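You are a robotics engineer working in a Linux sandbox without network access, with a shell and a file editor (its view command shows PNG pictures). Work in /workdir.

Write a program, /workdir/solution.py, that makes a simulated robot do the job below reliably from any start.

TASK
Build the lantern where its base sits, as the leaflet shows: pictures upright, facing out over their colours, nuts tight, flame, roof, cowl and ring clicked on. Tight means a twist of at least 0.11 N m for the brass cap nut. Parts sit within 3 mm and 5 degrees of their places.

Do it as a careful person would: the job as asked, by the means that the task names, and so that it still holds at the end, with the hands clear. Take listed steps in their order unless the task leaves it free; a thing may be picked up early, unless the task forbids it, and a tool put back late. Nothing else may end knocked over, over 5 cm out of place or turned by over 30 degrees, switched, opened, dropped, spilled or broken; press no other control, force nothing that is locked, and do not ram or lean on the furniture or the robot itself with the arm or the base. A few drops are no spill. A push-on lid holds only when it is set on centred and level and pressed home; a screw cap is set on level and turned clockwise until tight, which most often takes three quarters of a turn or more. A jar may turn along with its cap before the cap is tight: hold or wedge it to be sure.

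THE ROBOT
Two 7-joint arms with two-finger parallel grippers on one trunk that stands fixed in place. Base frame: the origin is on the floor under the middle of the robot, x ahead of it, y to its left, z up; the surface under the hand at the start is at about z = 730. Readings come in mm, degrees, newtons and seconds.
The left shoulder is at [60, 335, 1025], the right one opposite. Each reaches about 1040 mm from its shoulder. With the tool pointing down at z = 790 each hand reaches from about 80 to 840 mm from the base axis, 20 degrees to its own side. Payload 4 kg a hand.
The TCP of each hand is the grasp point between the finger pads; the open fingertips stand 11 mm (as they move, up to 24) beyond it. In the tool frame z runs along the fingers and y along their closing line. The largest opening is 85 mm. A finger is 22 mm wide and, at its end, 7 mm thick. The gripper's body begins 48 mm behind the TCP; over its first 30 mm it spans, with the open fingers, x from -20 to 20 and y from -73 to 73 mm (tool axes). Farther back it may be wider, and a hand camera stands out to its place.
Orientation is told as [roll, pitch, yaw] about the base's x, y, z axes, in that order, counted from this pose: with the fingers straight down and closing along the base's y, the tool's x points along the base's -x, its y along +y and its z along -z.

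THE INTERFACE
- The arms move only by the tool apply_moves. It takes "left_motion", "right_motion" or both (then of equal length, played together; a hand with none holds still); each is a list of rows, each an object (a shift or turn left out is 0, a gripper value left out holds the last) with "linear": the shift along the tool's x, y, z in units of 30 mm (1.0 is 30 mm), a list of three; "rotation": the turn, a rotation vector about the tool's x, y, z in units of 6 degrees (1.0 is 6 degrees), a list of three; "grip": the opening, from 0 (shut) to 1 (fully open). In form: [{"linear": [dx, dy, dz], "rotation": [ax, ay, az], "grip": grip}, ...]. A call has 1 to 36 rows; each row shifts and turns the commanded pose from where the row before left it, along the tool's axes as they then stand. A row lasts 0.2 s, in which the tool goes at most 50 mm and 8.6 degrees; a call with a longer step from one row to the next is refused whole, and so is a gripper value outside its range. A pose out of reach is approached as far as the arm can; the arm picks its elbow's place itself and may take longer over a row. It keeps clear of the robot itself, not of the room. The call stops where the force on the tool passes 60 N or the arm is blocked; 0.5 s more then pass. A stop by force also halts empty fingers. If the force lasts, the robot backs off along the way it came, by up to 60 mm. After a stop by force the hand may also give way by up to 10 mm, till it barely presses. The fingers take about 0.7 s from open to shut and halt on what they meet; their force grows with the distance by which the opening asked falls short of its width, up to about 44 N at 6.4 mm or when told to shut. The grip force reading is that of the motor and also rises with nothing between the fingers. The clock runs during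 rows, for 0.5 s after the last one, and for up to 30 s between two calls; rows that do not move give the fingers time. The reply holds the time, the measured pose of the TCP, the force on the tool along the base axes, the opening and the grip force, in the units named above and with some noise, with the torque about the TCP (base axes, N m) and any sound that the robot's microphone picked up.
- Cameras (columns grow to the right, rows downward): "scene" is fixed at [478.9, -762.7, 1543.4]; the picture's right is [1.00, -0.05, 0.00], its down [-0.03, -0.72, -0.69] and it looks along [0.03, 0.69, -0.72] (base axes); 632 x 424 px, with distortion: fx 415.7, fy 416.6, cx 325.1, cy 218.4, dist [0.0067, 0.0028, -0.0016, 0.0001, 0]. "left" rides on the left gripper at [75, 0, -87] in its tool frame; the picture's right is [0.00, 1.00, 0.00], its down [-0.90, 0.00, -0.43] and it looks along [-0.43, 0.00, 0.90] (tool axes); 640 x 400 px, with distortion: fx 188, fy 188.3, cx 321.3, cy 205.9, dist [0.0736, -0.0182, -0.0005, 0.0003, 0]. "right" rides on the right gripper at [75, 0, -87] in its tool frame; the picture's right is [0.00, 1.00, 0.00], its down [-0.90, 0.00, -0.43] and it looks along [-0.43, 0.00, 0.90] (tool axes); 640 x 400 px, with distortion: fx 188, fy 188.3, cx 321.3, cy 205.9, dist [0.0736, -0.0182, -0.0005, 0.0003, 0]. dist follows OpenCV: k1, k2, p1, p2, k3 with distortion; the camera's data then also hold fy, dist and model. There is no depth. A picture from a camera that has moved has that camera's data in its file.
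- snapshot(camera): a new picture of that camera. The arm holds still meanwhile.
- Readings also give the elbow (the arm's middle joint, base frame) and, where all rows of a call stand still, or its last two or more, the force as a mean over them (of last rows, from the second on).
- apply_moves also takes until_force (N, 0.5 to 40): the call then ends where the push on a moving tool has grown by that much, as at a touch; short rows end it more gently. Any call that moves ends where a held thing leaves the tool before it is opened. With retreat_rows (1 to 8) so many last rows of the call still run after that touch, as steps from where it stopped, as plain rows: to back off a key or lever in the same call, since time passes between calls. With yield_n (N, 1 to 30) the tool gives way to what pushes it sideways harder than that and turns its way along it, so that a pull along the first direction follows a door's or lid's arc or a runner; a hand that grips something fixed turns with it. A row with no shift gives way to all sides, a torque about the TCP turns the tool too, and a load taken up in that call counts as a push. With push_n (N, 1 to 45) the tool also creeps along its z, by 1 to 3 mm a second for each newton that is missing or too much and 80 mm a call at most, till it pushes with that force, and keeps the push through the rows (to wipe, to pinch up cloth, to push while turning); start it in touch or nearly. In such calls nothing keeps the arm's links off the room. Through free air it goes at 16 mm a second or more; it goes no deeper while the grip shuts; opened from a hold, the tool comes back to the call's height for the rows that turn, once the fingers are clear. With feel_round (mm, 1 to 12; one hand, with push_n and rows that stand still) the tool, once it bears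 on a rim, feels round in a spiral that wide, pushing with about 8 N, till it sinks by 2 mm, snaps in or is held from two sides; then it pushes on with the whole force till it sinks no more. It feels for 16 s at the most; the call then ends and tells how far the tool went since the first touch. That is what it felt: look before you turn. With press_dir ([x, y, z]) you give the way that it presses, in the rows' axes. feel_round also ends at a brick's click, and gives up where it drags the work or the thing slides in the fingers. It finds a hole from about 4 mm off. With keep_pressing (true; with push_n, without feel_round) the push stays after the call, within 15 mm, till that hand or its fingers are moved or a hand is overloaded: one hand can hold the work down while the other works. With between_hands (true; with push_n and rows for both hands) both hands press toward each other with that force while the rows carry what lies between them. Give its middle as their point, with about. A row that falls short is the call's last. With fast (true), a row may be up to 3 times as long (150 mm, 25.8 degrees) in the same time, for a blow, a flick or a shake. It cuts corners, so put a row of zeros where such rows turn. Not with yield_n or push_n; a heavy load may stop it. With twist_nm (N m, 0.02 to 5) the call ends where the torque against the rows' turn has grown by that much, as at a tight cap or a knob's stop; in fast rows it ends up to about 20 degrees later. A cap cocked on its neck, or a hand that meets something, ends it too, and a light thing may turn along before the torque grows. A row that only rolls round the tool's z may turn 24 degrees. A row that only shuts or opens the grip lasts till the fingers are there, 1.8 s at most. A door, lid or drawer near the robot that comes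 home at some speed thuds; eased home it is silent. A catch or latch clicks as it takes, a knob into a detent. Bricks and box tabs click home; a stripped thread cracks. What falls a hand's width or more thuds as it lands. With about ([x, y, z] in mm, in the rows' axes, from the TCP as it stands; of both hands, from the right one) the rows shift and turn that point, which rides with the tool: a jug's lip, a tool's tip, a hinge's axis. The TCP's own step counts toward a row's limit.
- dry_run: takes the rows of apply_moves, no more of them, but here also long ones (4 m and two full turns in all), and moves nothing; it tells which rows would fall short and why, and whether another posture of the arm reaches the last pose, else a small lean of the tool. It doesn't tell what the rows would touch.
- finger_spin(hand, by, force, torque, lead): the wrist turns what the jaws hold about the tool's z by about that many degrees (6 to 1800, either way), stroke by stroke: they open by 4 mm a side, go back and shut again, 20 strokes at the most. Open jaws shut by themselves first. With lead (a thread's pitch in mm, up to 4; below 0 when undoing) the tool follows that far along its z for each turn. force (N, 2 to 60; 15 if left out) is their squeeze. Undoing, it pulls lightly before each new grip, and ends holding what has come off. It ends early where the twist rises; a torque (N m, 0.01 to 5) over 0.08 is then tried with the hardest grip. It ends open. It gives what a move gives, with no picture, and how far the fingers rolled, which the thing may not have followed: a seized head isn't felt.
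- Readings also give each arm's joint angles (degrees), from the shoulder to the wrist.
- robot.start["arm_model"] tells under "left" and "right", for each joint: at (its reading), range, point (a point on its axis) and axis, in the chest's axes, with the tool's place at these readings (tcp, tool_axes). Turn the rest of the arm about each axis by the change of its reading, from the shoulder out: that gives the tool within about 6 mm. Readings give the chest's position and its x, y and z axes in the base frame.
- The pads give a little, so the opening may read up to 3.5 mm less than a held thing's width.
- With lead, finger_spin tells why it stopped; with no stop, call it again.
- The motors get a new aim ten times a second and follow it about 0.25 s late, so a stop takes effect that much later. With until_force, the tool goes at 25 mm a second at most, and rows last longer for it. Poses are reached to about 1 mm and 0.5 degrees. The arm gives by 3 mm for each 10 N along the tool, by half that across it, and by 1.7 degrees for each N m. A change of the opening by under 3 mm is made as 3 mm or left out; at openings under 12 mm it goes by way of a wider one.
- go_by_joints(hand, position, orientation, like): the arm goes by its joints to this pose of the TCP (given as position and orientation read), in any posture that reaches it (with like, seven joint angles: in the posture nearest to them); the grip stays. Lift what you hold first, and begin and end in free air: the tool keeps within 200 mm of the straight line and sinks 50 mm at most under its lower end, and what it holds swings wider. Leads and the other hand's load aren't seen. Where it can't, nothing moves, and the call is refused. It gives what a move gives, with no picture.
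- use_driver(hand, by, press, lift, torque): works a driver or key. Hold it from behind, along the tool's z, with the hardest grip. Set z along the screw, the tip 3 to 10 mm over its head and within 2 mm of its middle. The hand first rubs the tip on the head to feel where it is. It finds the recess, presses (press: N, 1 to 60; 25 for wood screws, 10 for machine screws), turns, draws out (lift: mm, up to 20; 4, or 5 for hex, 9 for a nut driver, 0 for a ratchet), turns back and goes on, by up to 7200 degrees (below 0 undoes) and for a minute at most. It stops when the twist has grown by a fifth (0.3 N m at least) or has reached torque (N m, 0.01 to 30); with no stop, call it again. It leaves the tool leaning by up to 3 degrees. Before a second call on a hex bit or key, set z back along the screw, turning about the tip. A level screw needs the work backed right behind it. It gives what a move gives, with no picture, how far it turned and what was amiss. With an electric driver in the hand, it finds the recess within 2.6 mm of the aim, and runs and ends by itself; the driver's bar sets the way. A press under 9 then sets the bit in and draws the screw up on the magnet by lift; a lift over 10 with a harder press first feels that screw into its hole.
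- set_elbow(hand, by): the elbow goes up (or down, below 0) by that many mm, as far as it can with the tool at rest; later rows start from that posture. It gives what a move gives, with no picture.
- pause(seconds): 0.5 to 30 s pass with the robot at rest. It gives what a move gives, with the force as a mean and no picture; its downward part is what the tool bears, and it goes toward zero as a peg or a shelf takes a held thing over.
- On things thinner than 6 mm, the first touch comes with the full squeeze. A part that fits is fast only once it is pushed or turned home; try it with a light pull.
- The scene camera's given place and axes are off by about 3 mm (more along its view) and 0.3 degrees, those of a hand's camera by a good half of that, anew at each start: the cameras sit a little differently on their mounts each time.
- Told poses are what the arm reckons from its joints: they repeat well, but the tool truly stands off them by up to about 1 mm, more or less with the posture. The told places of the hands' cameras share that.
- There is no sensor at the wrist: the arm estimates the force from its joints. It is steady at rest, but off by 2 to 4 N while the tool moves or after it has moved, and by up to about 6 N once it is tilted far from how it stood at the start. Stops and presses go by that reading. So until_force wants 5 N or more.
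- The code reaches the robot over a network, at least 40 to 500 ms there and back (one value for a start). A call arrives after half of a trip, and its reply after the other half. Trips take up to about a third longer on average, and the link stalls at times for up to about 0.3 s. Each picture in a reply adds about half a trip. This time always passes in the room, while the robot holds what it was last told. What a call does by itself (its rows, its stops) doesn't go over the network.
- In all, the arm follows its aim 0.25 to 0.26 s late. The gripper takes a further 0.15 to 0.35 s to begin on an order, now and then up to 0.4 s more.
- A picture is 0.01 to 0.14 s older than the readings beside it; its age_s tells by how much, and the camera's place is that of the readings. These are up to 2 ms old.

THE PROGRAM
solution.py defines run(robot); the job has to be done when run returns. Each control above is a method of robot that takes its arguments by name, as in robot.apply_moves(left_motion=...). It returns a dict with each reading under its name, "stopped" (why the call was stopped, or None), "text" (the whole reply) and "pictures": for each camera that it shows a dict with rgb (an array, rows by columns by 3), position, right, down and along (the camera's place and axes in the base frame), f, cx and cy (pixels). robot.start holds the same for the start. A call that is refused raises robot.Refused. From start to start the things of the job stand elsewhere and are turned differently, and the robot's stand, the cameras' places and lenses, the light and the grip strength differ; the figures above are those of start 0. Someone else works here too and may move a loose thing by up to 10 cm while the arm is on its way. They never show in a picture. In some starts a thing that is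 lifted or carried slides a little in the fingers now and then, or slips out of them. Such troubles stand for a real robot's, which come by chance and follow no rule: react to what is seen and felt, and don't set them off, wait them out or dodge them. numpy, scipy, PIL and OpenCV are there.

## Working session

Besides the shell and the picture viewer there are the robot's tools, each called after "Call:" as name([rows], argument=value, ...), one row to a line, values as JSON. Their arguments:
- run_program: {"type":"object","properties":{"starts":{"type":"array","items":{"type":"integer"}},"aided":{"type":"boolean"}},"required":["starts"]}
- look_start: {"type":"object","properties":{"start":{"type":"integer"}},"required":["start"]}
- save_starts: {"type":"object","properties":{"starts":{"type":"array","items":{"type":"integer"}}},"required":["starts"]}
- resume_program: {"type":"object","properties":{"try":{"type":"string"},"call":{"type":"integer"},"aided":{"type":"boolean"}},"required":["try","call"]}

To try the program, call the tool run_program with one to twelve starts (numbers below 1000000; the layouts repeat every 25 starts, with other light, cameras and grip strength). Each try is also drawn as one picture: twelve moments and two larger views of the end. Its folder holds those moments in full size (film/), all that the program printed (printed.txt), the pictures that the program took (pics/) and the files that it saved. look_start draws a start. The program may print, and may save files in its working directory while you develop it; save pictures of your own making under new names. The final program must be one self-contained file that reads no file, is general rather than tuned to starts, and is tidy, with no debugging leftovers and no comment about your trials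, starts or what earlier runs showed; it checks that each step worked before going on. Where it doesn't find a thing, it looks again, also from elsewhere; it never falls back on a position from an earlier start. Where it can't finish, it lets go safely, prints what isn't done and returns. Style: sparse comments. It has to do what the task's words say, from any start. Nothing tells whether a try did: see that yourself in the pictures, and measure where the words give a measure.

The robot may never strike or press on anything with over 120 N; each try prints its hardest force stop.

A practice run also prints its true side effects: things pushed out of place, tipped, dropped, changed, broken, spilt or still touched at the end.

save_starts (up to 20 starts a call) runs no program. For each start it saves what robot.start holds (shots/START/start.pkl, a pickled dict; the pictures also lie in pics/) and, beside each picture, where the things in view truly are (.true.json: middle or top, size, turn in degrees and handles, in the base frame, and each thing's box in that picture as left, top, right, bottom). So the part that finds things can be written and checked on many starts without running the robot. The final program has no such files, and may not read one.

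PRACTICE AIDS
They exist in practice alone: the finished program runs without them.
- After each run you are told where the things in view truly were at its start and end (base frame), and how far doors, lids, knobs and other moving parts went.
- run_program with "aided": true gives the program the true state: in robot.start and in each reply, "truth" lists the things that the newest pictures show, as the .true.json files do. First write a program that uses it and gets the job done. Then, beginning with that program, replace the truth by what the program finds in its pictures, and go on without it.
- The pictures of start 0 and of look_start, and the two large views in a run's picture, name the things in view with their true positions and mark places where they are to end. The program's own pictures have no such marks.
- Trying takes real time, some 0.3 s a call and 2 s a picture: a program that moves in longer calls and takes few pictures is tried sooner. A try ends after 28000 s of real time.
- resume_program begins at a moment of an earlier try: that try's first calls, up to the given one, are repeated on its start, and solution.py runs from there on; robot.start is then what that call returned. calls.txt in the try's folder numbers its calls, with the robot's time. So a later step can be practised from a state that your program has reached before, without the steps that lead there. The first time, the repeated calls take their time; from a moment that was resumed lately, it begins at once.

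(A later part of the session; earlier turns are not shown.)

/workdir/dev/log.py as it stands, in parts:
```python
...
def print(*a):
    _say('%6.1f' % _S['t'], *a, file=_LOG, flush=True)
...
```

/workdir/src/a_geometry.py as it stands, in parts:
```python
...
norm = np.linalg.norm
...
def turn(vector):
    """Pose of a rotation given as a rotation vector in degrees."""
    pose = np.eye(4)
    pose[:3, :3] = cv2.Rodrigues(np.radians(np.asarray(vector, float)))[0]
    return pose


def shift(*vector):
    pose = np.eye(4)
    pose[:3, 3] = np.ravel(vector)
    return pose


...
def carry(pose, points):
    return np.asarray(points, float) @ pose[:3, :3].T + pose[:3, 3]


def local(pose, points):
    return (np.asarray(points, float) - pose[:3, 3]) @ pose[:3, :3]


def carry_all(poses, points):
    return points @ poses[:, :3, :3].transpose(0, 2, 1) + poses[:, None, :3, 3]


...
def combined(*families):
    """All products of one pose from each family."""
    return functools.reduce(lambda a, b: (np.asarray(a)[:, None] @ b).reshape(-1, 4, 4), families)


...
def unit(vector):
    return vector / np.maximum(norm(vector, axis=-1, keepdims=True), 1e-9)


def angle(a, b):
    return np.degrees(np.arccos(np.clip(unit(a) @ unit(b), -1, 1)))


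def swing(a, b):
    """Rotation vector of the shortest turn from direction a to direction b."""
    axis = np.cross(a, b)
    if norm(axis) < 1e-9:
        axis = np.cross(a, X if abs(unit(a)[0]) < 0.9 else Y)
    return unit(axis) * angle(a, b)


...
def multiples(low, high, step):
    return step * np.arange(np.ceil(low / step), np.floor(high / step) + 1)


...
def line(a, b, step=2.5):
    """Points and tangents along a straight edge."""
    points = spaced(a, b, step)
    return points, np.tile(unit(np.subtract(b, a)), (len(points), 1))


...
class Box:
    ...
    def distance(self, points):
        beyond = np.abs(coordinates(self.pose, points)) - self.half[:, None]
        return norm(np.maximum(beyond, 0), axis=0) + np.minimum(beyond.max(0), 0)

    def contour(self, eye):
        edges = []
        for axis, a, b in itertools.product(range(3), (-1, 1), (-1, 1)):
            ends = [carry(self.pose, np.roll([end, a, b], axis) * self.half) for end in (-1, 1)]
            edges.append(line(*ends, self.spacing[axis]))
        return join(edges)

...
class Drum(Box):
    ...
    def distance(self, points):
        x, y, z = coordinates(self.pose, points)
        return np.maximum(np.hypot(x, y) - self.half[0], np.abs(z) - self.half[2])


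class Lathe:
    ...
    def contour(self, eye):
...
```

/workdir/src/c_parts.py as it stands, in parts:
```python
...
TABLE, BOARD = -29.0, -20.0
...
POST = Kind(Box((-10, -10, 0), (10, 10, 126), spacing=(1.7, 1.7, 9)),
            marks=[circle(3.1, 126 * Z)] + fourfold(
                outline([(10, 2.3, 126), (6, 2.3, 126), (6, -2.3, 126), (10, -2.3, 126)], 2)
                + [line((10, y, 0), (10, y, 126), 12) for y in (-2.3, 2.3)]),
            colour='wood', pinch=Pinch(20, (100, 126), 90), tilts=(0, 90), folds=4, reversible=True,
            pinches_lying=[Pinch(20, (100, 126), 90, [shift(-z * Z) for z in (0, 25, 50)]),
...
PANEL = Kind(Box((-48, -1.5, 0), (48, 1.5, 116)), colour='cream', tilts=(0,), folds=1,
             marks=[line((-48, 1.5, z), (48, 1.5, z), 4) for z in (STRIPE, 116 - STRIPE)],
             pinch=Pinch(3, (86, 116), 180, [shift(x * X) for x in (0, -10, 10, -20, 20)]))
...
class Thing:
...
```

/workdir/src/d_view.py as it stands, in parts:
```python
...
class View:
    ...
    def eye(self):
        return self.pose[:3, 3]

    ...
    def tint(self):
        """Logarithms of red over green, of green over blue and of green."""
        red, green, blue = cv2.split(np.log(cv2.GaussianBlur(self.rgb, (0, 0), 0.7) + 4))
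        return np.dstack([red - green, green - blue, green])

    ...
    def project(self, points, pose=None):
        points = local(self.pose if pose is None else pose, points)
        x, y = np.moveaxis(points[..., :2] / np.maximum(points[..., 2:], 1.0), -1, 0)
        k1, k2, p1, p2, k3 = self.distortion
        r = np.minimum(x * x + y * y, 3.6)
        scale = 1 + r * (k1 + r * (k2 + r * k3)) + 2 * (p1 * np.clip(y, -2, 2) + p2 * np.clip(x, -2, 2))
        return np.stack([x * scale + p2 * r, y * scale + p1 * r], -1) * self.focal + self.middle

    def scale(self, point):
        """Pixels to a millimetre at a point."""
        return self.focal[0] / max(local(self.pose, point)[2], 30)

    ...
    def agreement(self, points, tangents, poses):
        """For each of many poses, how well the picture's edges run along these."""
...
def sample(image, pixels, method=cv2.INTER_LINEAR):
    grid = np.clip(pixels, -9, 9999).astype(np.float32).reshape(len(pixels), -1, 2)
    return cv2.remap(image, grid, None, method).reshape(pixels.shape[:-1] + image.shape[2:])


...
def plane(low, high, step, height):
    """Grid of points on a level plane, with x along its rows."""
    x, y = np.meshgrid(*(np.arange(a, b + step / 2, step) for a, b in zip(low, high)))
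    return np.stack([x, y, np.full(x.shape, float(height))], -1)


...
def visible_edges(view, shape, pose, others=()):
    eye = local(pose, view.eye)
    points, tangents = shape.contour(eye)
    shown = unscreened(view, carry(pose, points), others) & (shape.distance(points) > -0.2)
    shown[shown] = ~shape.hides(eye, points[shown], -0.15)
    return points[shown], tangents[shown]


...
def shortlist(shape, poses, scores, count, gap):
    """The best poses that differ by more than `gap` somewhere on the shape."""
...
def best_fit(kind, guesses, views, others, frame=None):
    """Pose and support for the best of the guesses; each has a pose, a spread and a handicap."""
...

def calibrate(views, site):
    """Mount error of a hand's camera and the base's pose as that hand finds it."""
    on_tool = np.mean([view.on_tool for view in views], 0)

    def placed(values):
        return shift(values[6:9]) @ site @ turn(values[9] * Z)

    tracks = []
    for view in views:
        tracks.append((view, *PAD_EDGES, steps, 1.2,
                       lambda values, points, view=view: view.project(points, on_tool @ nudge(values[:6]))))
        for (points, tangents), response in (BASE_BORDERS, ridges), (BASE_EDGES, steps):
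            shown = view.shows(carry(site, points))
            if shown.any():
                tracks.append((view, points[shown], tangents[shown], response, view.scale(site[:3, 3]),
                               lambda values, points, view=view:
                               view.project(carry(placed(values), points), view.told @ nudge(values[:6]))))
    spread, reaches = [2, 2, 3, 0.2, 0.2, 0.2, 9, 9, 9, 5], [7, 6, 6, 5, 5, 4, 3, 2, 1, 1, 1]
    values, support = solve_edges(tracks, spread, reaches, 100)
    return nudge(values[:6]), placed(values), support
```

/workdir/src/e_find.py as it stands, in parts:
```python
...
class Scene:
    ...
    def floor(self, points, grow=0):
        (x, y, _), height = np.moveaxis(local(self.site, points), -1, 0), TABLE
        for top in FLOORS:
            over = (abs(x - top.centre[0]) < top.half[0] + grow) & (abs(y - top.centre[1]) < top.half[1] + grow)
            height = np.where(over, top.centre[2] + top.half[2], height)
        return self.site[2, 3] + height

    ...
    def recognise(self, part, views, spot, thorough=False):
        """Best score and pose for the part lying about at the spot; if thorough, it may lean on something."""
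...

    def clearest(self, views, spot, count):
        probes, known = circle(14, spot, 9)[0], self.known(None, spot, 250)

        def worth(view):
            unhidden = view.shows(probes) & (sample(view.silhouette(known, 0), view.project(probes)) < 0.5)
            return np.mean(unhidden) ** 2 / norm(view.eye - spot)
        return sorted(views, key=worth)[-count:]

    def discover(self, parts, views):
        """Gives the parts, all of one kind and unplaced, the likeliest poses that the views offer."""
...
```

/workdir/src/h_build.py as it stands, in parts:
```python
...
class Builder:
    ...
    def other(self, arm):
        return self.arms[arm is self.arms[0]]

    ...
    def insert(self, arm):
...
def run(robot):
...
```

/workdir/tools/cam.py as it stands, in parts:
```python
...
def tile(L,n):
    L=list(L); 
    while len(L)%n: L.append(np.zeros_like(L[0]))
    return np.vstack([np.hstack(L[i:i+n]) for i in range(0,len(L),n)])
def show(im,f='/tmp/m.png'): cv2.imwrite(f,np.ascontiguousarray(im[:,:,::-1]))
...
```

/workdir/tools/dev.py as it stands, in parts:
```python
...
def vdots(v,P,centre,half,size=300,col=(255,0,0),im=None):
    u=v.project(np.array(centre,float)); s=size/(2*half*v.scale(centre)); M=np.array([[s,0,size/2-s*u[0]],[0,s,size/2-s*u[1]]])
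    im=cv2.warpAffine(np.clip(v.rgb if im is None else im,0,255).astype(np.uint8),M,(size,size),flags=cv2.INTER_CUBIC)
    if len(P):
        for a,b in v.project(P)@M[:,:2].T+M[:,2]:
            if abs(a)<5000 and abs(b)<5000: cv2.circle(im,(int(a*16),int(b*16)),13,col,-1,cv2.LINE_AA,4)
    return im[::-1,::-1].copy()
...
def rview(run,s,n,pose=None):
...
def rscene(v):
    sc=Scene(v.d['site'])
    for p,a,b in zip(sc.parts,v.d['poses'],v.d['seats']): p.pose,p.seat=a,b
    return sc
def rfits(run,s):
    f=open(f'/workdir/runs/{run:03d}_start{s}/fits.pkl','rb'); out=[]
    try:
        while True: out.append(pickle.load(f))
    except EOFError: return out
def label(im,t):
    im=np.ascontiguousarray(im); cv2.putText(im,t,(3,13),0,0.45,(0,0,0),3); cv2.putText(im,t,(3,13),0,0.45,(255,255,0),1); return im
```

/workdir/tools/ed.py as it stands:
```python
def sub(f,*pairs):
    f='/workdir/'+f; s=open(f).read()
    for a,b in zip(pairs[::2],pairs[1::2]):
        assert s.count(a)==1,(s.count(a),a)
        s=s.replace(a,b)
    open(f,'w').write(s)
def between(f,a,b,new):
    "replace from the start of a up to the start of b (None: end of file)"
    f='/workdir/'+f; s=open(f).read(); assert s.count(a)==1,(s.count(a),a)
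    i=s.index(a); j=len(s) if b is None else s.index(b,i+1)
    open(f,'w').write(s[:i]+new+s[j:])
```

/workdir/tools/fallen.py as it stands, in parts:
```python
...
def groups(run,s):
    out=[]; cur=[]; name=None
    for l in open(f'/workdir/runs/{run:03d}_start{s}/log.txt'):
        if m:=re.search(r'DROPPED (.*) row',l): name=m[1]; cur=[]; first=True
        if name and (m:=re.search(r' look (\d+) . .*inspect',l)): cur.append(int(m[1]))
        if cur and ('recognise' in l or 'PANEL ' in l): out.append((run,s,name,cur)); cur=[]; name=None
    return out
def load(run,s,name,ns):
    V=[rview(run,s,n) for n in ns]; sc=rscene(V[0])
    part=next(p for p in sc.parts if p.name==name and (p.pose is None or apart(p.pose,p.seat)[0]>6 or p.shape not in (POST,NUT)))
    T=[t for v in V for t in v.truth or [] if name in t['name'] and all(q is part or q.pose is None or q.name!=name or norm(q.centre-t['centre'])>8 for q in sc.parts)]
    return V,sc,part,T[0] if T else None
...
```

```bash
cd /workdir && cat > tools/lean.py <<'E'
"""Recognition of fallen posts in the forced-drop run."""
import sys; sys.path.insert(0,'/workdir/tools')
from fallen import *
ims=[]
for s in map(int,sys.argv[1:]):
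    for g in groups(17,s):
        V,sc,part,t=load(*g)
        if not t or part.shape is not POST or t['tilt']<3: continue
        t0=time.process_time(); part.pose=None
        sc.discover([part],V); d=None if part.pose is None else int(norm(part.centre-t['centre']))
        spot=part.spot if d is not None and d<60 else np.array(t['centre'])+(8,-6,0)
        a,p=sc.recognise(part,V,spot)
        b,q=(a,p) if a>0.62 else sc.recognise(part,V,carry(p,POST.centre) if a>0.35 else spot,thorough=True)
        print(s,g[3],np.round(local(sc.site,t['centre'])),t['tilt'],'disc',d,'| %.2f %.0f | %.2f %.1f tilt %.0f'%(a,norm(carry(p,POST.centre)-t['centre']),b,norm(carry(q,POST.centre)-t['centre']),angle(q[:3,2],Z)),'cpu %d'%(time.process_time()-t0),flush=True)
E
(OMP_NUM_THREADS=1 python tools/lean.py 201 203 205 > /tmp/a.txt &  OMP_NUM_THREADS=1 python tools/lean.py 207 209 211 > /tmp/b.txt; wait); cat /tmp/a.txt /tmp/b.txt
```

```text
201 [22, 23, 24] [134. 237. -10.] 90 disc 0 | 0.73 1 | 0.73 1.0 tilt 90 cpu 11
201 [32, 33, 34] [162. 142. -19.] 90 disc 99 | 0.67 0 | 0.67 0.4 tilt 90 cpu 17
201 [42, 43, 44] [134. 207.  10.] 90 disc 36 | 0.61 36 | 0.61 36.2 tilt 90 cpu 23
201 [92, 93, 94] [ 42. 266.  31.] 47 disc 106 | 0.30 44 | 0.46 2.5 tilt 45 cpu 17
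203 [84, 85, 86] [118. 429. -15.] 93 disc 1 | 0.66 2 | 0.66 1.7 tilt 88 cpu 10
205 [58, 59, 60] [ 32. 158.  -9.] 90 disc 1 | 0.70 1 | 0.70 1.4 tilt 90 cpu 5
207 [22, 23, 24] [163.  12. -14.] 94 disc 3 | 0.59 3 | 0.59 3.5 tilt 90 cpu 50
207 [38, 39, 40] [157. 266. -19.] 90 disc 0 | 0.65 1 | 0.65 0.8 tilt 90 cpu 11
207 [48, 49, 50] [ 39. 232.  40.] 28 disc 136 | 0.23 59 | 0.41 6.8 tilt 155 cpu 16
207 [85, 86, 87] [187. 348. -14.] 95 disc 87 | 0.62 1 | 0.62 0.5 tilt 95 cpu 10
209 [34, 35, 36] [ 88. 226.  66.] 15 disc None | 0.29 23 | 0.33 24.6 tilt 21 cpu 50
211 [22, 23, 24] [157.  57. -11.] 96 disc 1 | 0.67 1 | 0.67 1.1 tilt 96 cpu 15
211 [58, 59, 60] [ 29. 197.  44.] 19 disc 358 | 0.25 14 | 0.40 2.8 tilt 22 cpu 39
```

```bash
cd /workdir && cat tools/slips.py; grep -h -o -E "the [a-z ]+ slipped out" runs/01[345689]_*/log.txt runs/02*/log.txt | sort | uniq -c; grep -h -o -E "PICKED [a-z]+( [a-z]+)? (left|right)" runs/01[3-9]_*/log.txt runs/02*/log.txt | sed -E 's/ (left|right)//' | sort | uniq -c; for d in runs/01[345689]_* runs/02*; do n=$(grep -c "slipped out" $d/log.txt); echo -n "$(basename $d | sed s/_start/:/)=$n "; done
```

```text
import re,glob,sys,numpy as np
for run in sys.argv[1:]:
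  for f in sorted(glob.glob(f'/workdir/runs/0{run}_start*/log.txt')):
    grip=None
    for l in open(f):
        m=re.match(r' *([\d.]+) +[lr] (\w+) (\w+) (\{.*?\})? *\[(.*?)\]',l)
        if m:
            last=(float(m[1]),m[2],np.array(m[5].split(),float),'left the tool' in l)
            if m[2]=='pick': grip=last
        if 'slipped out' in l: print(f.split('start')[1].split('/')[0],int(last[0]),l.split('the ')[1].split(' slipped')[0],'in',last[1],'after %.0fs'%(last[0]-grip[0]),np.round(last[2]-grip[2]),last[3])
      3 the battery slipped out
      1 the candle cup slipped out
     13 the cap nut slipped out
      1 the flower panel slipped out
      2 the leaf panel slipped out
      7 the post slipped out
      4 the ring slipped out
      1 the roof slipped out
      1 the sun panel slipped out
      1 the top frame slipped out
     73 PICKED battery
     58 PICKED candle body
     57 PICKED candle cup
    252 PICKED cap nut
     54 PICKED cowl
    117 PICKED flame top
     60 PICKED flower panel
     59 PICKED leaf panel
    292 PICKED post
    125 PICKED ring
     57 PICKED roof
     60 PICKED sun panel
     51 PICKED top frame
     56 PICKED wave panel
013:0=1 013:11=0 013:2=0 013:23=0 013:8=0 014:13=0 014:14=0 014:15=0 014:16=0 014:17=0 014:18=0 014:20=0 014:21=0 014:24=0 014:3=0 014:5=0 014:7=0 015:0=0 015:1=0 015:10=1 015:16=0 015:19=0 015:21=2 015:23=0 015:24=0 015:3=0 015:4=0 015:6=0 015:9=2 016:100=0 016:101=0 016:102=1 016:105=1 016:108=1 016:112=2 016:115=0 016:118=1 016:121=2 016:122=0 016:123=2 016:124=1 018:300=3 018:301=2 018:303=0 018:307=0 018:310=0 018:311=1 018:313=0 018:314=0 018:317=0 018:320=1 018:321=1 018:324=1 019:0= 020:0= 021:400=0 021:402=0 021:403=2 021:404=2 021:405=0 021:406=1 021:409=1 021:412=2 021:416=0 021:419=0 021:422=0 021:423=0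 grep: runs/019_start0/log.txt: No such file or directory
grep: runs/020_start0/log.txt: No such file or directory
```

```bash
cd /workdir && python tools/slips.py 13 15 16 18 21
```

```text
0 2794 post in pick after 0s [0. 0. 0.] True
10 2004 cap nut in move after 4s [102.  54. 180.] True
21 1587 cap nut in lift after 2s [ 0. -0. 45.] True
21 2096 ring in lift after 2s [-0.  0. 45.] True
9 949 top frame in move after 3s [ -1.   0. 162.] True
9 2746 cap nut in move after 7s [ 196. -507.   46.] True
102 737 flower panel in lift after 2s [ 0. -0. 45.] True
105 182 candle cup in lift after 2s [-0.  0. 37.] True
108 1538 cap nut in move after 4s [ 85. -51. 180.] True
112 2134 cap nut in put_down after 10s [53.  9.  3.] True
112 2809 ring in move after 6s [128. 284. 250.] True
118 2238 cap nut in move after 3s [  1.  -0. 157.] True
121 1087 sun panel in lift after 2s [ 0.  0. 46.] True
121 1245 leaf panel in lift after 2s [-1.  0. 46.] True
123 832 leaf panel in lift after 2s [-0.  0. 45.] True
123 974 cap nut in lift after 2s [-1.  0. 42.] True
124 759 post in move after 4s [-52. -94. 182.] True
300 384 battery in lift after 2s [ 0.  0. 46.] True
300 847 post in lift after 2s [ 0.  0. 46.] True
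300 2318 cap nut in lift after 2s [ 0.  0. 45.] True
301 1485 post in move after 4s [-44. -80. 187.] True
301 1544 post in lift after 2s [-1. -0. 44.] True
311 355 battery in lift after 2s [ 0.  1. 46.] True
320 2152 roof in move after 3s [ -1.  -0. 141.] True
321 616 post in move after 4s [ -24. -121.  186.] True
324 2475 ring in move after 3s [ -1.   1. 178.] True
403 227 cap nut in lift after 2s [-0.  1. 45.] True
403 994 post in move after 5s [ -41. -144.  186.] True
404 2120 cap nut in lift after 1s [ 1. -0. 44.] True
404 2164 cap nut in lift after 2s [-0.  0. 45.] True
406 2560 ring in lift after 2s [-0.  0. 45.] True
409 381 battery in lift after 2s [ 0.  0. 42.] True
412 2018 cap nut in move after 7s [48. -6. 45.] True
412 2111 cap nut in move after 4s [  2.  10. 185.] True
```

```bash
cd /workdir && OMP_NUM_THREADS=1 python tools/fallen.py 17 200 202 204 206 208 210
```

```text
200 flower panel [42, 43, 44] (array([-51.,  99.,  30.]), 31) guess off 106
200 wave panel [46, 47, 48] (array([-47., 279.,  21.]), 69) guess off 61
200 sun panel [50, 51, 52] (array([-120.,  167.,    0.]), 107) guess off 45
200 leaf panel [54, 55, 56] (array([-10., 156.,  67.]), 67) guess off 66
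202 flower panel [48, 49, 50] (array([  6., 187.,  38.]), 0) guess off 2
202 sun panel [56, 57, 58] (array([-30.,  50.,  48.]), 90) guess off 88
202 leaf panel [60, 61, 62] (array([-66., 186.,  -4.]), 75) guess off 48
204 flower panel [42, 43, 44] (array([ 68., 253.,  13.]), 84) guess off 89
204 wave panel [46, 47, 48] (array([ -8., 152.,   2.]), 90) guess off 176
204 sun panel [50, 51, 52] (array([-61., 303.,  -4.]), 90) guess off 130
204 leaf panel [54, 55, 56] (array([-51., 320.,   7.]), 86) guess off 58
206 flower panel [42, 43, 44] (array([-36.,  13.,  47.]), 90) guess off 189
206 wave panel [46, 47, 48] (array([-97., 303.,  38.]), 3) guess off 3
206 sun panel [50, 51, 52] (array([-15.,  69.,  43.]), 84) guess off 81
206 leaf panel [54, 55, 56] (array([ -9., 147.,   1.]), 89) guess off 136
208 flower panel [42, 43, 44] (array([-54., 150.,  33.]), 25) guess off 69
208 wave panel [46, 47, 48] (array([-31., 233.,  10.]), 93) guess off 107
208 sun panel [50, 51, 52] (array([-120.,  157.,    6.]), 76) guess off 38
208 leaf panel [54, 55, 56] (array([ 51., 470., -28.]), 90) guess off 162
210 flower panel [42, 43, 44] (array([ -3., 110.,   2.]), 90) guess off 69
210 wave panel [46, 47, 48] (array([-355.,  255., -757.]), 90) guess off 270
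210 sun panel [50, 51, 52] (array([-11., 137.,   5.]), 90) guess off 79
210 leaf panel [54, 55, 56] (array([  4., 302.,  39.]), 0) guess off 18
```

View /workdir/start0/pics/000_scene.png

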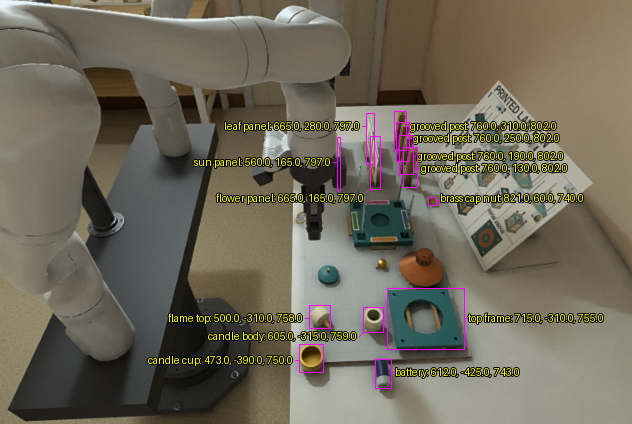

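```bash
cd /workdir && cat > /tmp/t2.py <<'E'
import sys; sys.path.insert(0,'/workdir/tools')
from fallen import *
ims=[]
for s in map(int,sys.argv[1:]):
    for g in groups(17,s):
        V,sc,part,t=load(*g)
        if t['centre'][2]<700 or t['tilt']<5: continue
        print(s,g[2],{k:v for k,v in t.items() if k not in('name','box')})
        for v in V: ims.append(label(vdots(v,[],np.array(t['centre'],float),120,250),'%d %d'%(s,v.n)))
show(tile(ims,6))
E
OMP_NUM_THREADS=1 python /tmp/t2.py 200 204 208
```

```text
200 flower panel {'centre': [609.0, 74.0, 789.0], 'size': [96.0, 3.0, 116.0], 'yaw': -18.0, 'tilt': 31, 'foot_top_z': [739.0, 840.0]}
200 wave panel {'centre': [612.0, 254.0, 780.0], 'size': [96.0, 3.0, 116.0], 'yaw': -90.0, 'tilt': 69, 'foot_top_z': [758.0, 802.0]}
200 sun panel {'centre': [540.0, 142.0, 759.0], 'size': [96.0, 3.0, 116.0], 'yaw': -84.0, 'tilt': 107, 'foot_top_z': [739.0, 779.0]}
200 leaf panel {'centre': [650.0, 131.0, 826.0], 'size': [96.0, 3.0, 116.0], 'yaw': -94.0, 'tilt': 67, 'foot_top_z': [759.0, 893.0]}
204 flower panel {'centre': [728.0, 278.0, 771.0], 'size': [96.0, 3.0, 116.0], 'yaw': -37.0, 'tilt': 84, 'foot_top_z': [757.0, 784.0]}
204 wave panel {'centre': [652.0, 177.0, 760.0], 'size': [96.0, 3.0, 116.0], 'yaw': 131.0, 'tilt': 90, 'foot_top_z': [759.0, 762.0]}
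204 sun panel {'centre': [599.0, 328.0, 754.0], 'size': [96.0, 3.0, 116.0], 'yaw': -1.0, 'tilt': 90, 'foot_top_z': [739.0, 768.0]}
204 leaf panel {'centre': [609.0, 345.0, 765.0], 'size': [96.0, 3.0, 116.0], 'yaw': -90.0, 'tilt': 86, 'foot_top_z': [759.0, 770.0]}
208 flower panel {'centre': [605.0, 75.0, 792.0], 'size': [96.0, 3.0, 116.0], 'yaw': -53.0, 'tilt': 25, 'foot_top_z': [739.0, 845.0]}
208 wave panel {'centre': [628.0, 158.0, 769.0], 'size': [96.0, 3.0, 116.0], 'yaw': -145.0, 'tilt': 93, 'foot_top_z': [746.0, 791.0]}
208 sun panel {'centre': [539.0, 82.0, 765.0], 'size': [96.0, 3.0, 116.0], 'yaw': -130.0, 'tilt': 76, 'foot_top_z': [746.0, 784.0]}
208 leaf panel {'centre': [710.0, 395.0, 731.0], 'size': [96.0, 3.0, 116.0], 'yaw': 0.0, 'tilt': 90, 'foot_top_z': [730.0, 733.0]}
```

View /tmp/m.png

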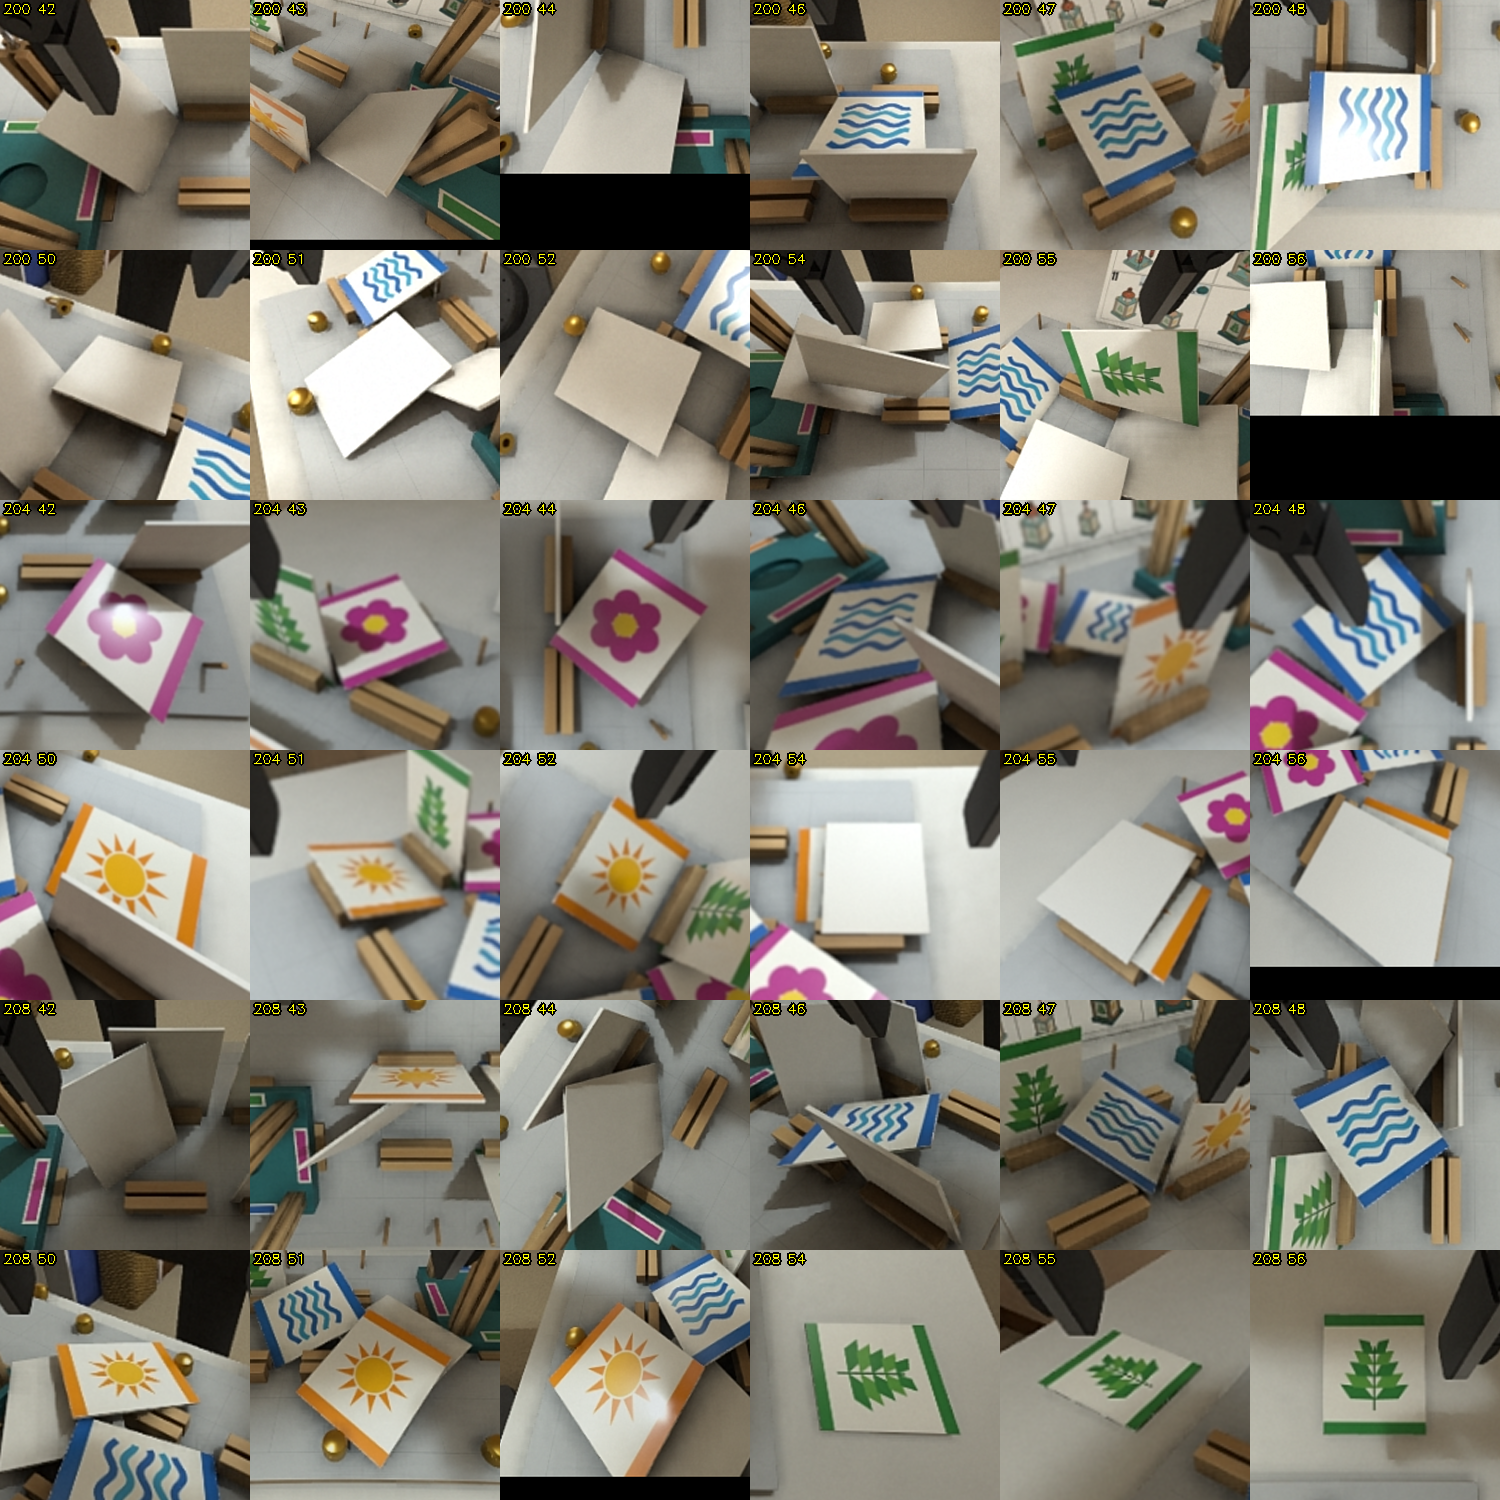

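```bash
cd /workdir && cat > /tmp/t3.py <<'E'
import sys; sys.path.insert(0,'/workdir/tools')
from dev import *
ims=[]
for s in (402,405):
  best={}
  for kind,vs,pose,out,tag in rfits(21,s):
    if kind=='PANEL' and tag[-1]=='sight':
        for n,vp in vs[1:]:
            v=rview(21,s,n,vp); i=[a[2] for a in v.d['arms'] if a[2]][0]
            c=unit(local(out[0],v.eye)-PANEL.centre)[1]
            if c>best.get(i,(0,))[0]: best[i]=(c,v,out[0])
  V=[rview(21,s,n) for n in range(7,12)]; sc=rscene(rview(21,s,22))
  for i in range(8,12):
    for v in V:
        p=sc.parts[i].pose; c=unit(local(p,v.eye)-PANEL.centre)[1]-0.3
        if c>best.get(i,(-1,))[0]: best[i]=(c,v,p)
  for i,(c,v,p) in sorted(best.items()):
    g=plane((-54,-6),(54,122),0.33,0); P=np.stack([-g[...,0],0*g[...,0]+1.5,116-g[...,1]],-1)
    im=np.clip(sample(v.rgb,v.project(carry(p,P)),cv2.INTER_CUBIC),0,255).astype(np.uint8)
    h,w=im.shape[:2]; im[h//2,::4]=0; im[::4,w//2]=0
    ims.append(im)
show(tile(ims,4))
E
OMP_NUM_THREADS=1 python /tmp/t3.py
```

```text
(no output)
```

View /tmp/m.png

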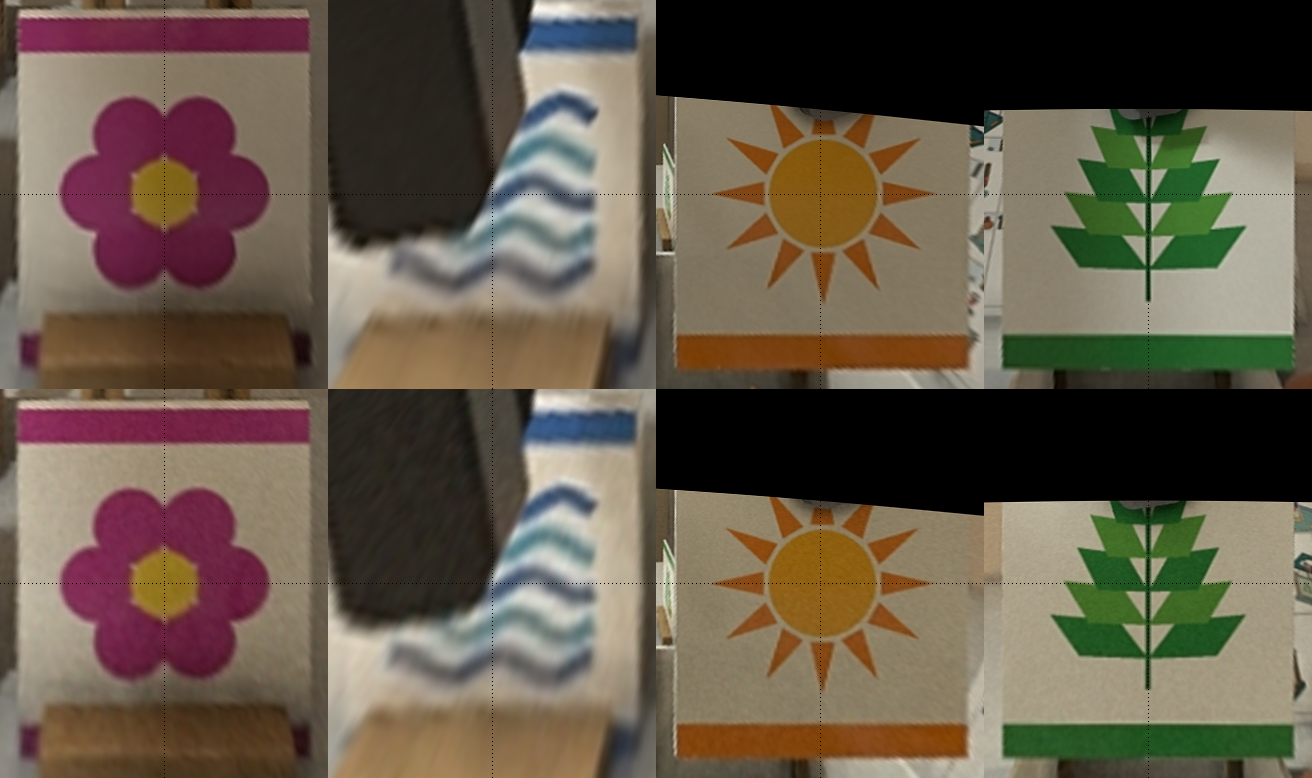

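```bash
cd /workdir && cp -r src old/src_021b && python - <<'E'
import sys; sys.path.insert(0,'tools')
from ed import *
sub('src/d_view.py','''    def scale(self, point):
''','''    def rays(self, pixels):
        flat = cv2.undistortPoints((pixels[:, None] - self.middle) / self.focal, np.eye(3), np.array(self.distortion))
        return np.c_[flat[:, 0], np.ones(len(flat))] @ self.pose[:3, :3].T

    def scale(self, point):
''','''def calibrate(views, site):
''','''def straight_edges(views, spot, heights):
    """The clearest straight edges round the spot, as middles and spans, placed in space by the other views."""
    found, ticks = [], line(-X / 2, X / 2, 0.1)
    for view in views:
        segments = cv2.createLineSegmentDetector(quant=1).detect(np.uint8(np.clip(view.tint[..., 2] * 80 - 195, 0, 255)))[0]
        for rays in view.rays(segments.reshape(-1, 2)).reshape(-1, 2, 3):
            a, b = (view.eye + np.outer((heights - view.eye[2]) / min(ray[2], -0.01), ray) for ray in rays)
            middles, spans = ((b + sign * a[:, None]).reshape(-1, 3) for sign in (1, -1))
            likely = (np.abs(norm(spans, axis=1) - 85) < 55) & (norm((middles / 2 - spot)[:, :2], axis=1) < 230)
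            if angle(*rays) > 5 and likely.any():
                edges = np.zeros((likely.sum(), 4, 4))
                edges[:, :3, 0], edges[:, :3, 3] = spans[likely], middles[likely] / 2
                scores = sum(other.agreement(*ticks, edges) for other in views)
                found.append((scores.max() + angle(*rays) / 4, edges[scores.argmax(), :3, ::-3].T))
    return [edge for _, edge in heapq.nlargest(80, found, key=lambda entry: entry[0])]


def poses_along(kind, middle, span):
    """Poses of a box that has this stretch on one of its long edges."""
    poses = [np.zeros((0, 4, 4))]
    for axis in X, Z:
        reach, play = kind.half * (1 - axis), kind.half @ axis - norm(span) / 2 + 3
        if play > 0:
            rolls = [turn(roll * axis) for roll in np.arange(0, 360, 90 / norm(reach))]
            shifts = [shift(slide * axis - reach - kind.centre) for slide in multiples(-play, play, 2.5)]
            poses.append(combined([shift(middle) @ turn(swing(axis, span))], rolls, shifts))
    return np.vstack(poses)


def calibrate(views, site):
''')
sub('src/e_find.py','''    def clearest(self, views, spot, count):
''','''    def trace(self, part, views, spot):
        """Best score and pose for a box-shaped part that leans or lies anyhow round the spot."""
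        kind, known, found = part.shape, self.known(part, spot, 350), []
        solid = np.vstack([carry(thing.pose, thing.shape.points) for thing in known])
        edges = Box(-kind.half, kind.half, shift(kind.centre), (20, 20, 20)).contour(None)
        for edge in straight_edges(views, spot, self.site[2, 3] + np.arange(TABLE - 2, 150, 1.5)):
            poses = poses_along(kind, *edge)
            corners = carry_all(poses, kind.corners)
            poses = poses[np.abs(np.min(corners[..., 2] - self.floor(corners, -2), 1) - 18) < 22]
            scores = sum(view.agreement(*edges, poses) for view in views)
            for k in np.argsort(-scores)[:8]:
                if np.sum(kind.distance(local(poses[k], solid)) < 0) < 25:
                    found.append((poses[k], scores[k]))
        if not found:
            return 0, part.pose
        guesses = [(pose, (3, 3, 3, 5, 5, 5), 0) for pose in shortlist(kind, *map(np.array, zip(*found)), 25, 6)]
        return best_fit(kind, guesses, views, known)[::-1]

    def clearest(self, views, spot, count):
''')
E
cat > tools/lean.py <<'E'
"""Recognition of fallen posts and panels in the forced-drop run."""
import sys; sys.path.insert(0,'/workdir/tools')
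from fallen import *
ims=[]; OUT={}
for s in map(int,sys.argv[2:]):
    prev={}
    for g in groups(17,s):
        V,sc,part,t=load(*g)
        if not t or t['centre'][2]<700 or (part.shape is POST and t['tilt']<3): continue
        for p in sc.parts:
            if p.name in prev and p.shape is PANEL: p.pose=prev[p.name]
        t0=time.process_time()
        b,q=sc.trace(part,V,part.spot); err=norm(carry(q,part.shape.centre)-t['centre'])
        if err<6: prev[part.name]=OUT[s,g[3][0]]=q
        print(s,g[3][0],part.name,np.round(local(sc.site,t['centre'])),t['tilt'],'| %.2f err %.1f tilt %.0f'%(b,err,angle(q[:3,2],Z)),'cpu %d'%(time.process_time()-t0),flush=True)
        if err>6: ims+=[label(vdots(v,carry(q,visible_edges(v,part.shape,q)[0]),np.array(t['centre'],float),120,250),'%d %d'%(s,v.n)) for v in V]
pickle.dump(OUT,open('/tmp/lean_%s.pkl'%sys.argv[1],'wb'))
if ims: cv2.imwrite('/tmp/%s.png'%sys.argv[1],tile(ims,6)[...,::-1])
E
python -c "import cv2; print(cv2.__version__)"
(OMP_NUM_THREADS=1 python tools/lean.py a 201 203 205 207 209 211 > /tmp/a.txt 2>&1 &  OMP_NUM_THREADS=1 python tools/lean.py b 200 202 204 206 208 210 > /tmp/b.txt 2>&1; wait); cat /tmp/a.txt /tmp/b.txt
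```

```text
4.12.0
201 22 post [134. 237. -10.] 90 | 0.42 err 9.9 tilt 80 cpu 16
201 32 post [162. 142. -19.] 90 | 0.56 err 2.1 tilt 91 cpu 14
201 42 post [134. 207.  10.] 90 | 0.53 err 36.2 tilt 90 cpu 13
201 92 post [ 42. 266.  31.] 47 | 0.41 err 1.1 tilt 132 cpu 12
203 84 post [118. 429. -15.] 93 | 0.52 err 1.7 tilt 87 cpu 10
205 58 post [ 32. 158.  -9.] 90 | 0.49 err 1.3 tilt 90 cpu 11
207 22 post [163.  12. -14.] 94 | 0.51 err 0.7 tilt 87 cpu 17
207 38 post [157. 266. -19.] 90 | 0.44 err 5.6 tilt 91 cpu 13
207 48 post [ 39. 232.  40.] 28 | 0.50 err 138.1 tilt 90 cpu 11
207 85 post [187. 348. -14.] 95 | 0.60 err 87.5 tilt 90 cpu 10
209 34 post [ 88. 226.  66.] 15 | 0.36 err 13.6 tilt 165 cpu 14
211 22 post [157.  57. -11.] 96 | 0.56 err 0.8 tilt 97 cpu 15
211 58 post [ 29. 197.  44.] 19 | 0.48 err 0.3 tilt 19 cpu 13
200 42 flower panel [-51.  99.  30.] 31 | 0.65 err 1.5 tilt 149 cpu 17
200 46 wave panel [-47. 279.  21.] 69 | 0.73 err 0.4 tilt 69 cpu 13
200 50 sun panel [-120.  167.    0.] 107 | 0.77 err 0.8 tilt 108 cpu 16
200 54 leaf panel [-10. 156.  67.] 67 | 0.58 err 0.7 tilt 113 cpu 15
202 48 flower panel [  6. 187.  38.] 0 | 0.73 err 1.0 tilt 0 cpu 18
202 56 sun panel [-30.  50.  48.] 90 | 0.73 err 0.6 tilt 90 cpu 16
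202 60 leaf panel [-66. 186.  -4.] 75 | 0.75 err 1.7 tilt 105 cpu 16
204 42 flower panel [ 68. 253.  13.] 84 | 0.65 err 1.1 tilt 95 cpu 18
204 46 wave panel [ -8. 152.   2.] 90 | 0.57 err 1.0 tilt 89 cpu 13
204 50 sun panel [-61. 303.  -4.] 90 | 0.66 err 0.9 tilt 90 cpu 15
204 54 leaf panel [-51. 320.   7.] 86 | 0.77 err 0.6 tilt 94 cpu 14
206 42 flower panel [-36.  13.  47.] 90 | 0.60 err 187.6 tilt 2 cpu 18
206 46 wave panel [-97. 303.  38.] 3 | 0.58 err 1.5 tilt 176 cpu 13
206 50 sun panel [-15.  69.  43.] 84 | 0.54 err 256.3 tilt 89 cpu 14
206 54 leaf panel [ -9. 147.   1.] 89 | 0.73 err 0.6 tilt 91 cpu 14
208 42 flower panel [-54. 150.  33.] 25 | 0.68 err 0.6 tilt 25 cpu 17
208 46 wave panel [-31. 233.  10.] 93 | 0.70 err 1.2 tilt 87 cpu 13
208 50 sun panel [-120.  157.    6.] 76 | 0.78 err 1.3 tilt 76 cpu 14
208 54 leaf panel [ 51. 470. -28.] 90 | 0.72 err 0.8 tilt 90 cpu 15
210 42 flower panel [ -3. 110.   2.] 90 | 0.77 err 1.4 tilt 90 cpu 16
210 50 sun panel [-11. 137.   5.] 90 | 0.66 err 0.7 tilt 90 cpu 15
210 54 leaf panel [  4. 302.  39.] 0 | 0.64 err 169.3 tilt 91 cpu 14
```

View /tmp/a.png

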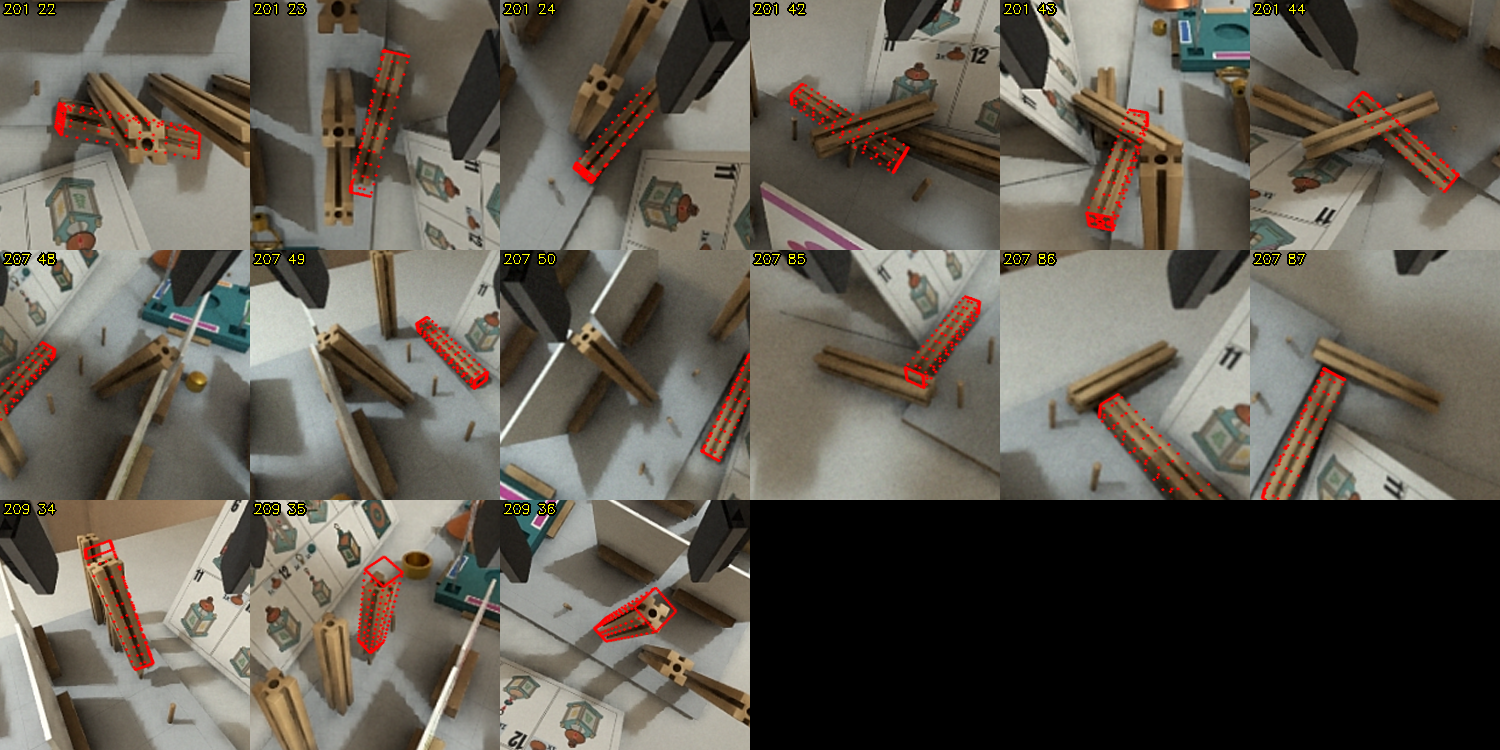

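```bash
cd /workdir && python - <<'E'
import sys; sys.path.insert(0,'tools')
from ed import *
sub('src/e_find.py','''shift(kind.centre), (20, 20, 20)).contour(None)''','''shift(kind.centre), 2 * np.sqrt(kind.half)).contour(None)''',
'''        guesses = [(pose, (3, 3, 3, 5, 5, 5), 0) for pose in shortlist(kind, *map(np.array, zip(*found)), 25, 6)]
        return best_fit(kind, guesses, views, known)[::-1]
''','''        poses = shortlist(kind, *map(np.array, zip(*found)), 30, 6)
        for _ in range(3):
            pose, support = best_fit(kind, [(pose, (3, 3, 3, 5, 5, 5), 0) for pose in poses], views, known)
            poses = [pose @ shift(z * Z) @ turn(roll * Z) for z in (-10, -5, 0, 5, 10) for roll in (-25, 0, 25)]
        return support, pose
''')
sub('tools/lean.py',"""        t0=time""","""        if part.shape is POST:
            for (a,b),q in OTHER.items():
                if a==s and b==g[3][0]: sc.jig.append(Thing(POST,OUT[s,q]))
        t0=time""","OUT={}","OUT={}; OTHER={(201,42):22,(207,48):38,(207,85):38}","if err<6: prev","if err<12: prev")
E
(OMP_NUM_THREADS=1 python tools/lean.py a 201 203 205  > /tmp/a.txt 2>&1 &  OMP_NUM_THREADS=1 python tools/lean.py c 207 209 211 > /tmp/b.txt 2>&1; wait); cat /tmp/a.txt /tmp/b.txt
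```

```text
201 22 post [134. 237. -10.] 90 | 0.48 err 6.1 tilt 84 cpu 18
201 32 post [162. 142. -19.] 90 | 0.54 err 0.6 tilt 90 cpu 15
201 42 post [134. 207.  10.] 90 | 0.43 err 6.2 tilt 88 cpu 14
201 92 post [ 42. 266.  31.] 47 | 0.49 err 0.7 tilt 133 cpu 13
203 84 post [118. 429. -15.] 93 | 0.56 err 1.8 tilt 93 cpu 11
205 58 post [ 32. 158.  -9.] 90 | 0.51 err 1.7 tilt 90 cpu 12
207 22 post [163.  12. -14.] 94 | 0.52 err 0.7 tilt 87 cpu 18
207 38 post [157. 266. -19.] 90 | 0.54 err 1.7 tilt 90 cpu 14
207 48 post [ 39. 232.  40.] 28 | 0.37 err 122.0 tilt 92 cpu 12
207 85 post [187. 348. -14.] 95 | 0.53 err 0.5 tilt 95 cpu 12
209 34 post [ 88. 226.  66.] 15 | 0.59 err 1.2 tilt 15 cpu 15
211 22 post [157.  57. -11.] 96 | 0.57 err 1.1 tilt 97 cpu 17
211 58 post [ 29. 197.  44.] 19 | 0.48 err 0.3 tilt 19 cpu 14
```

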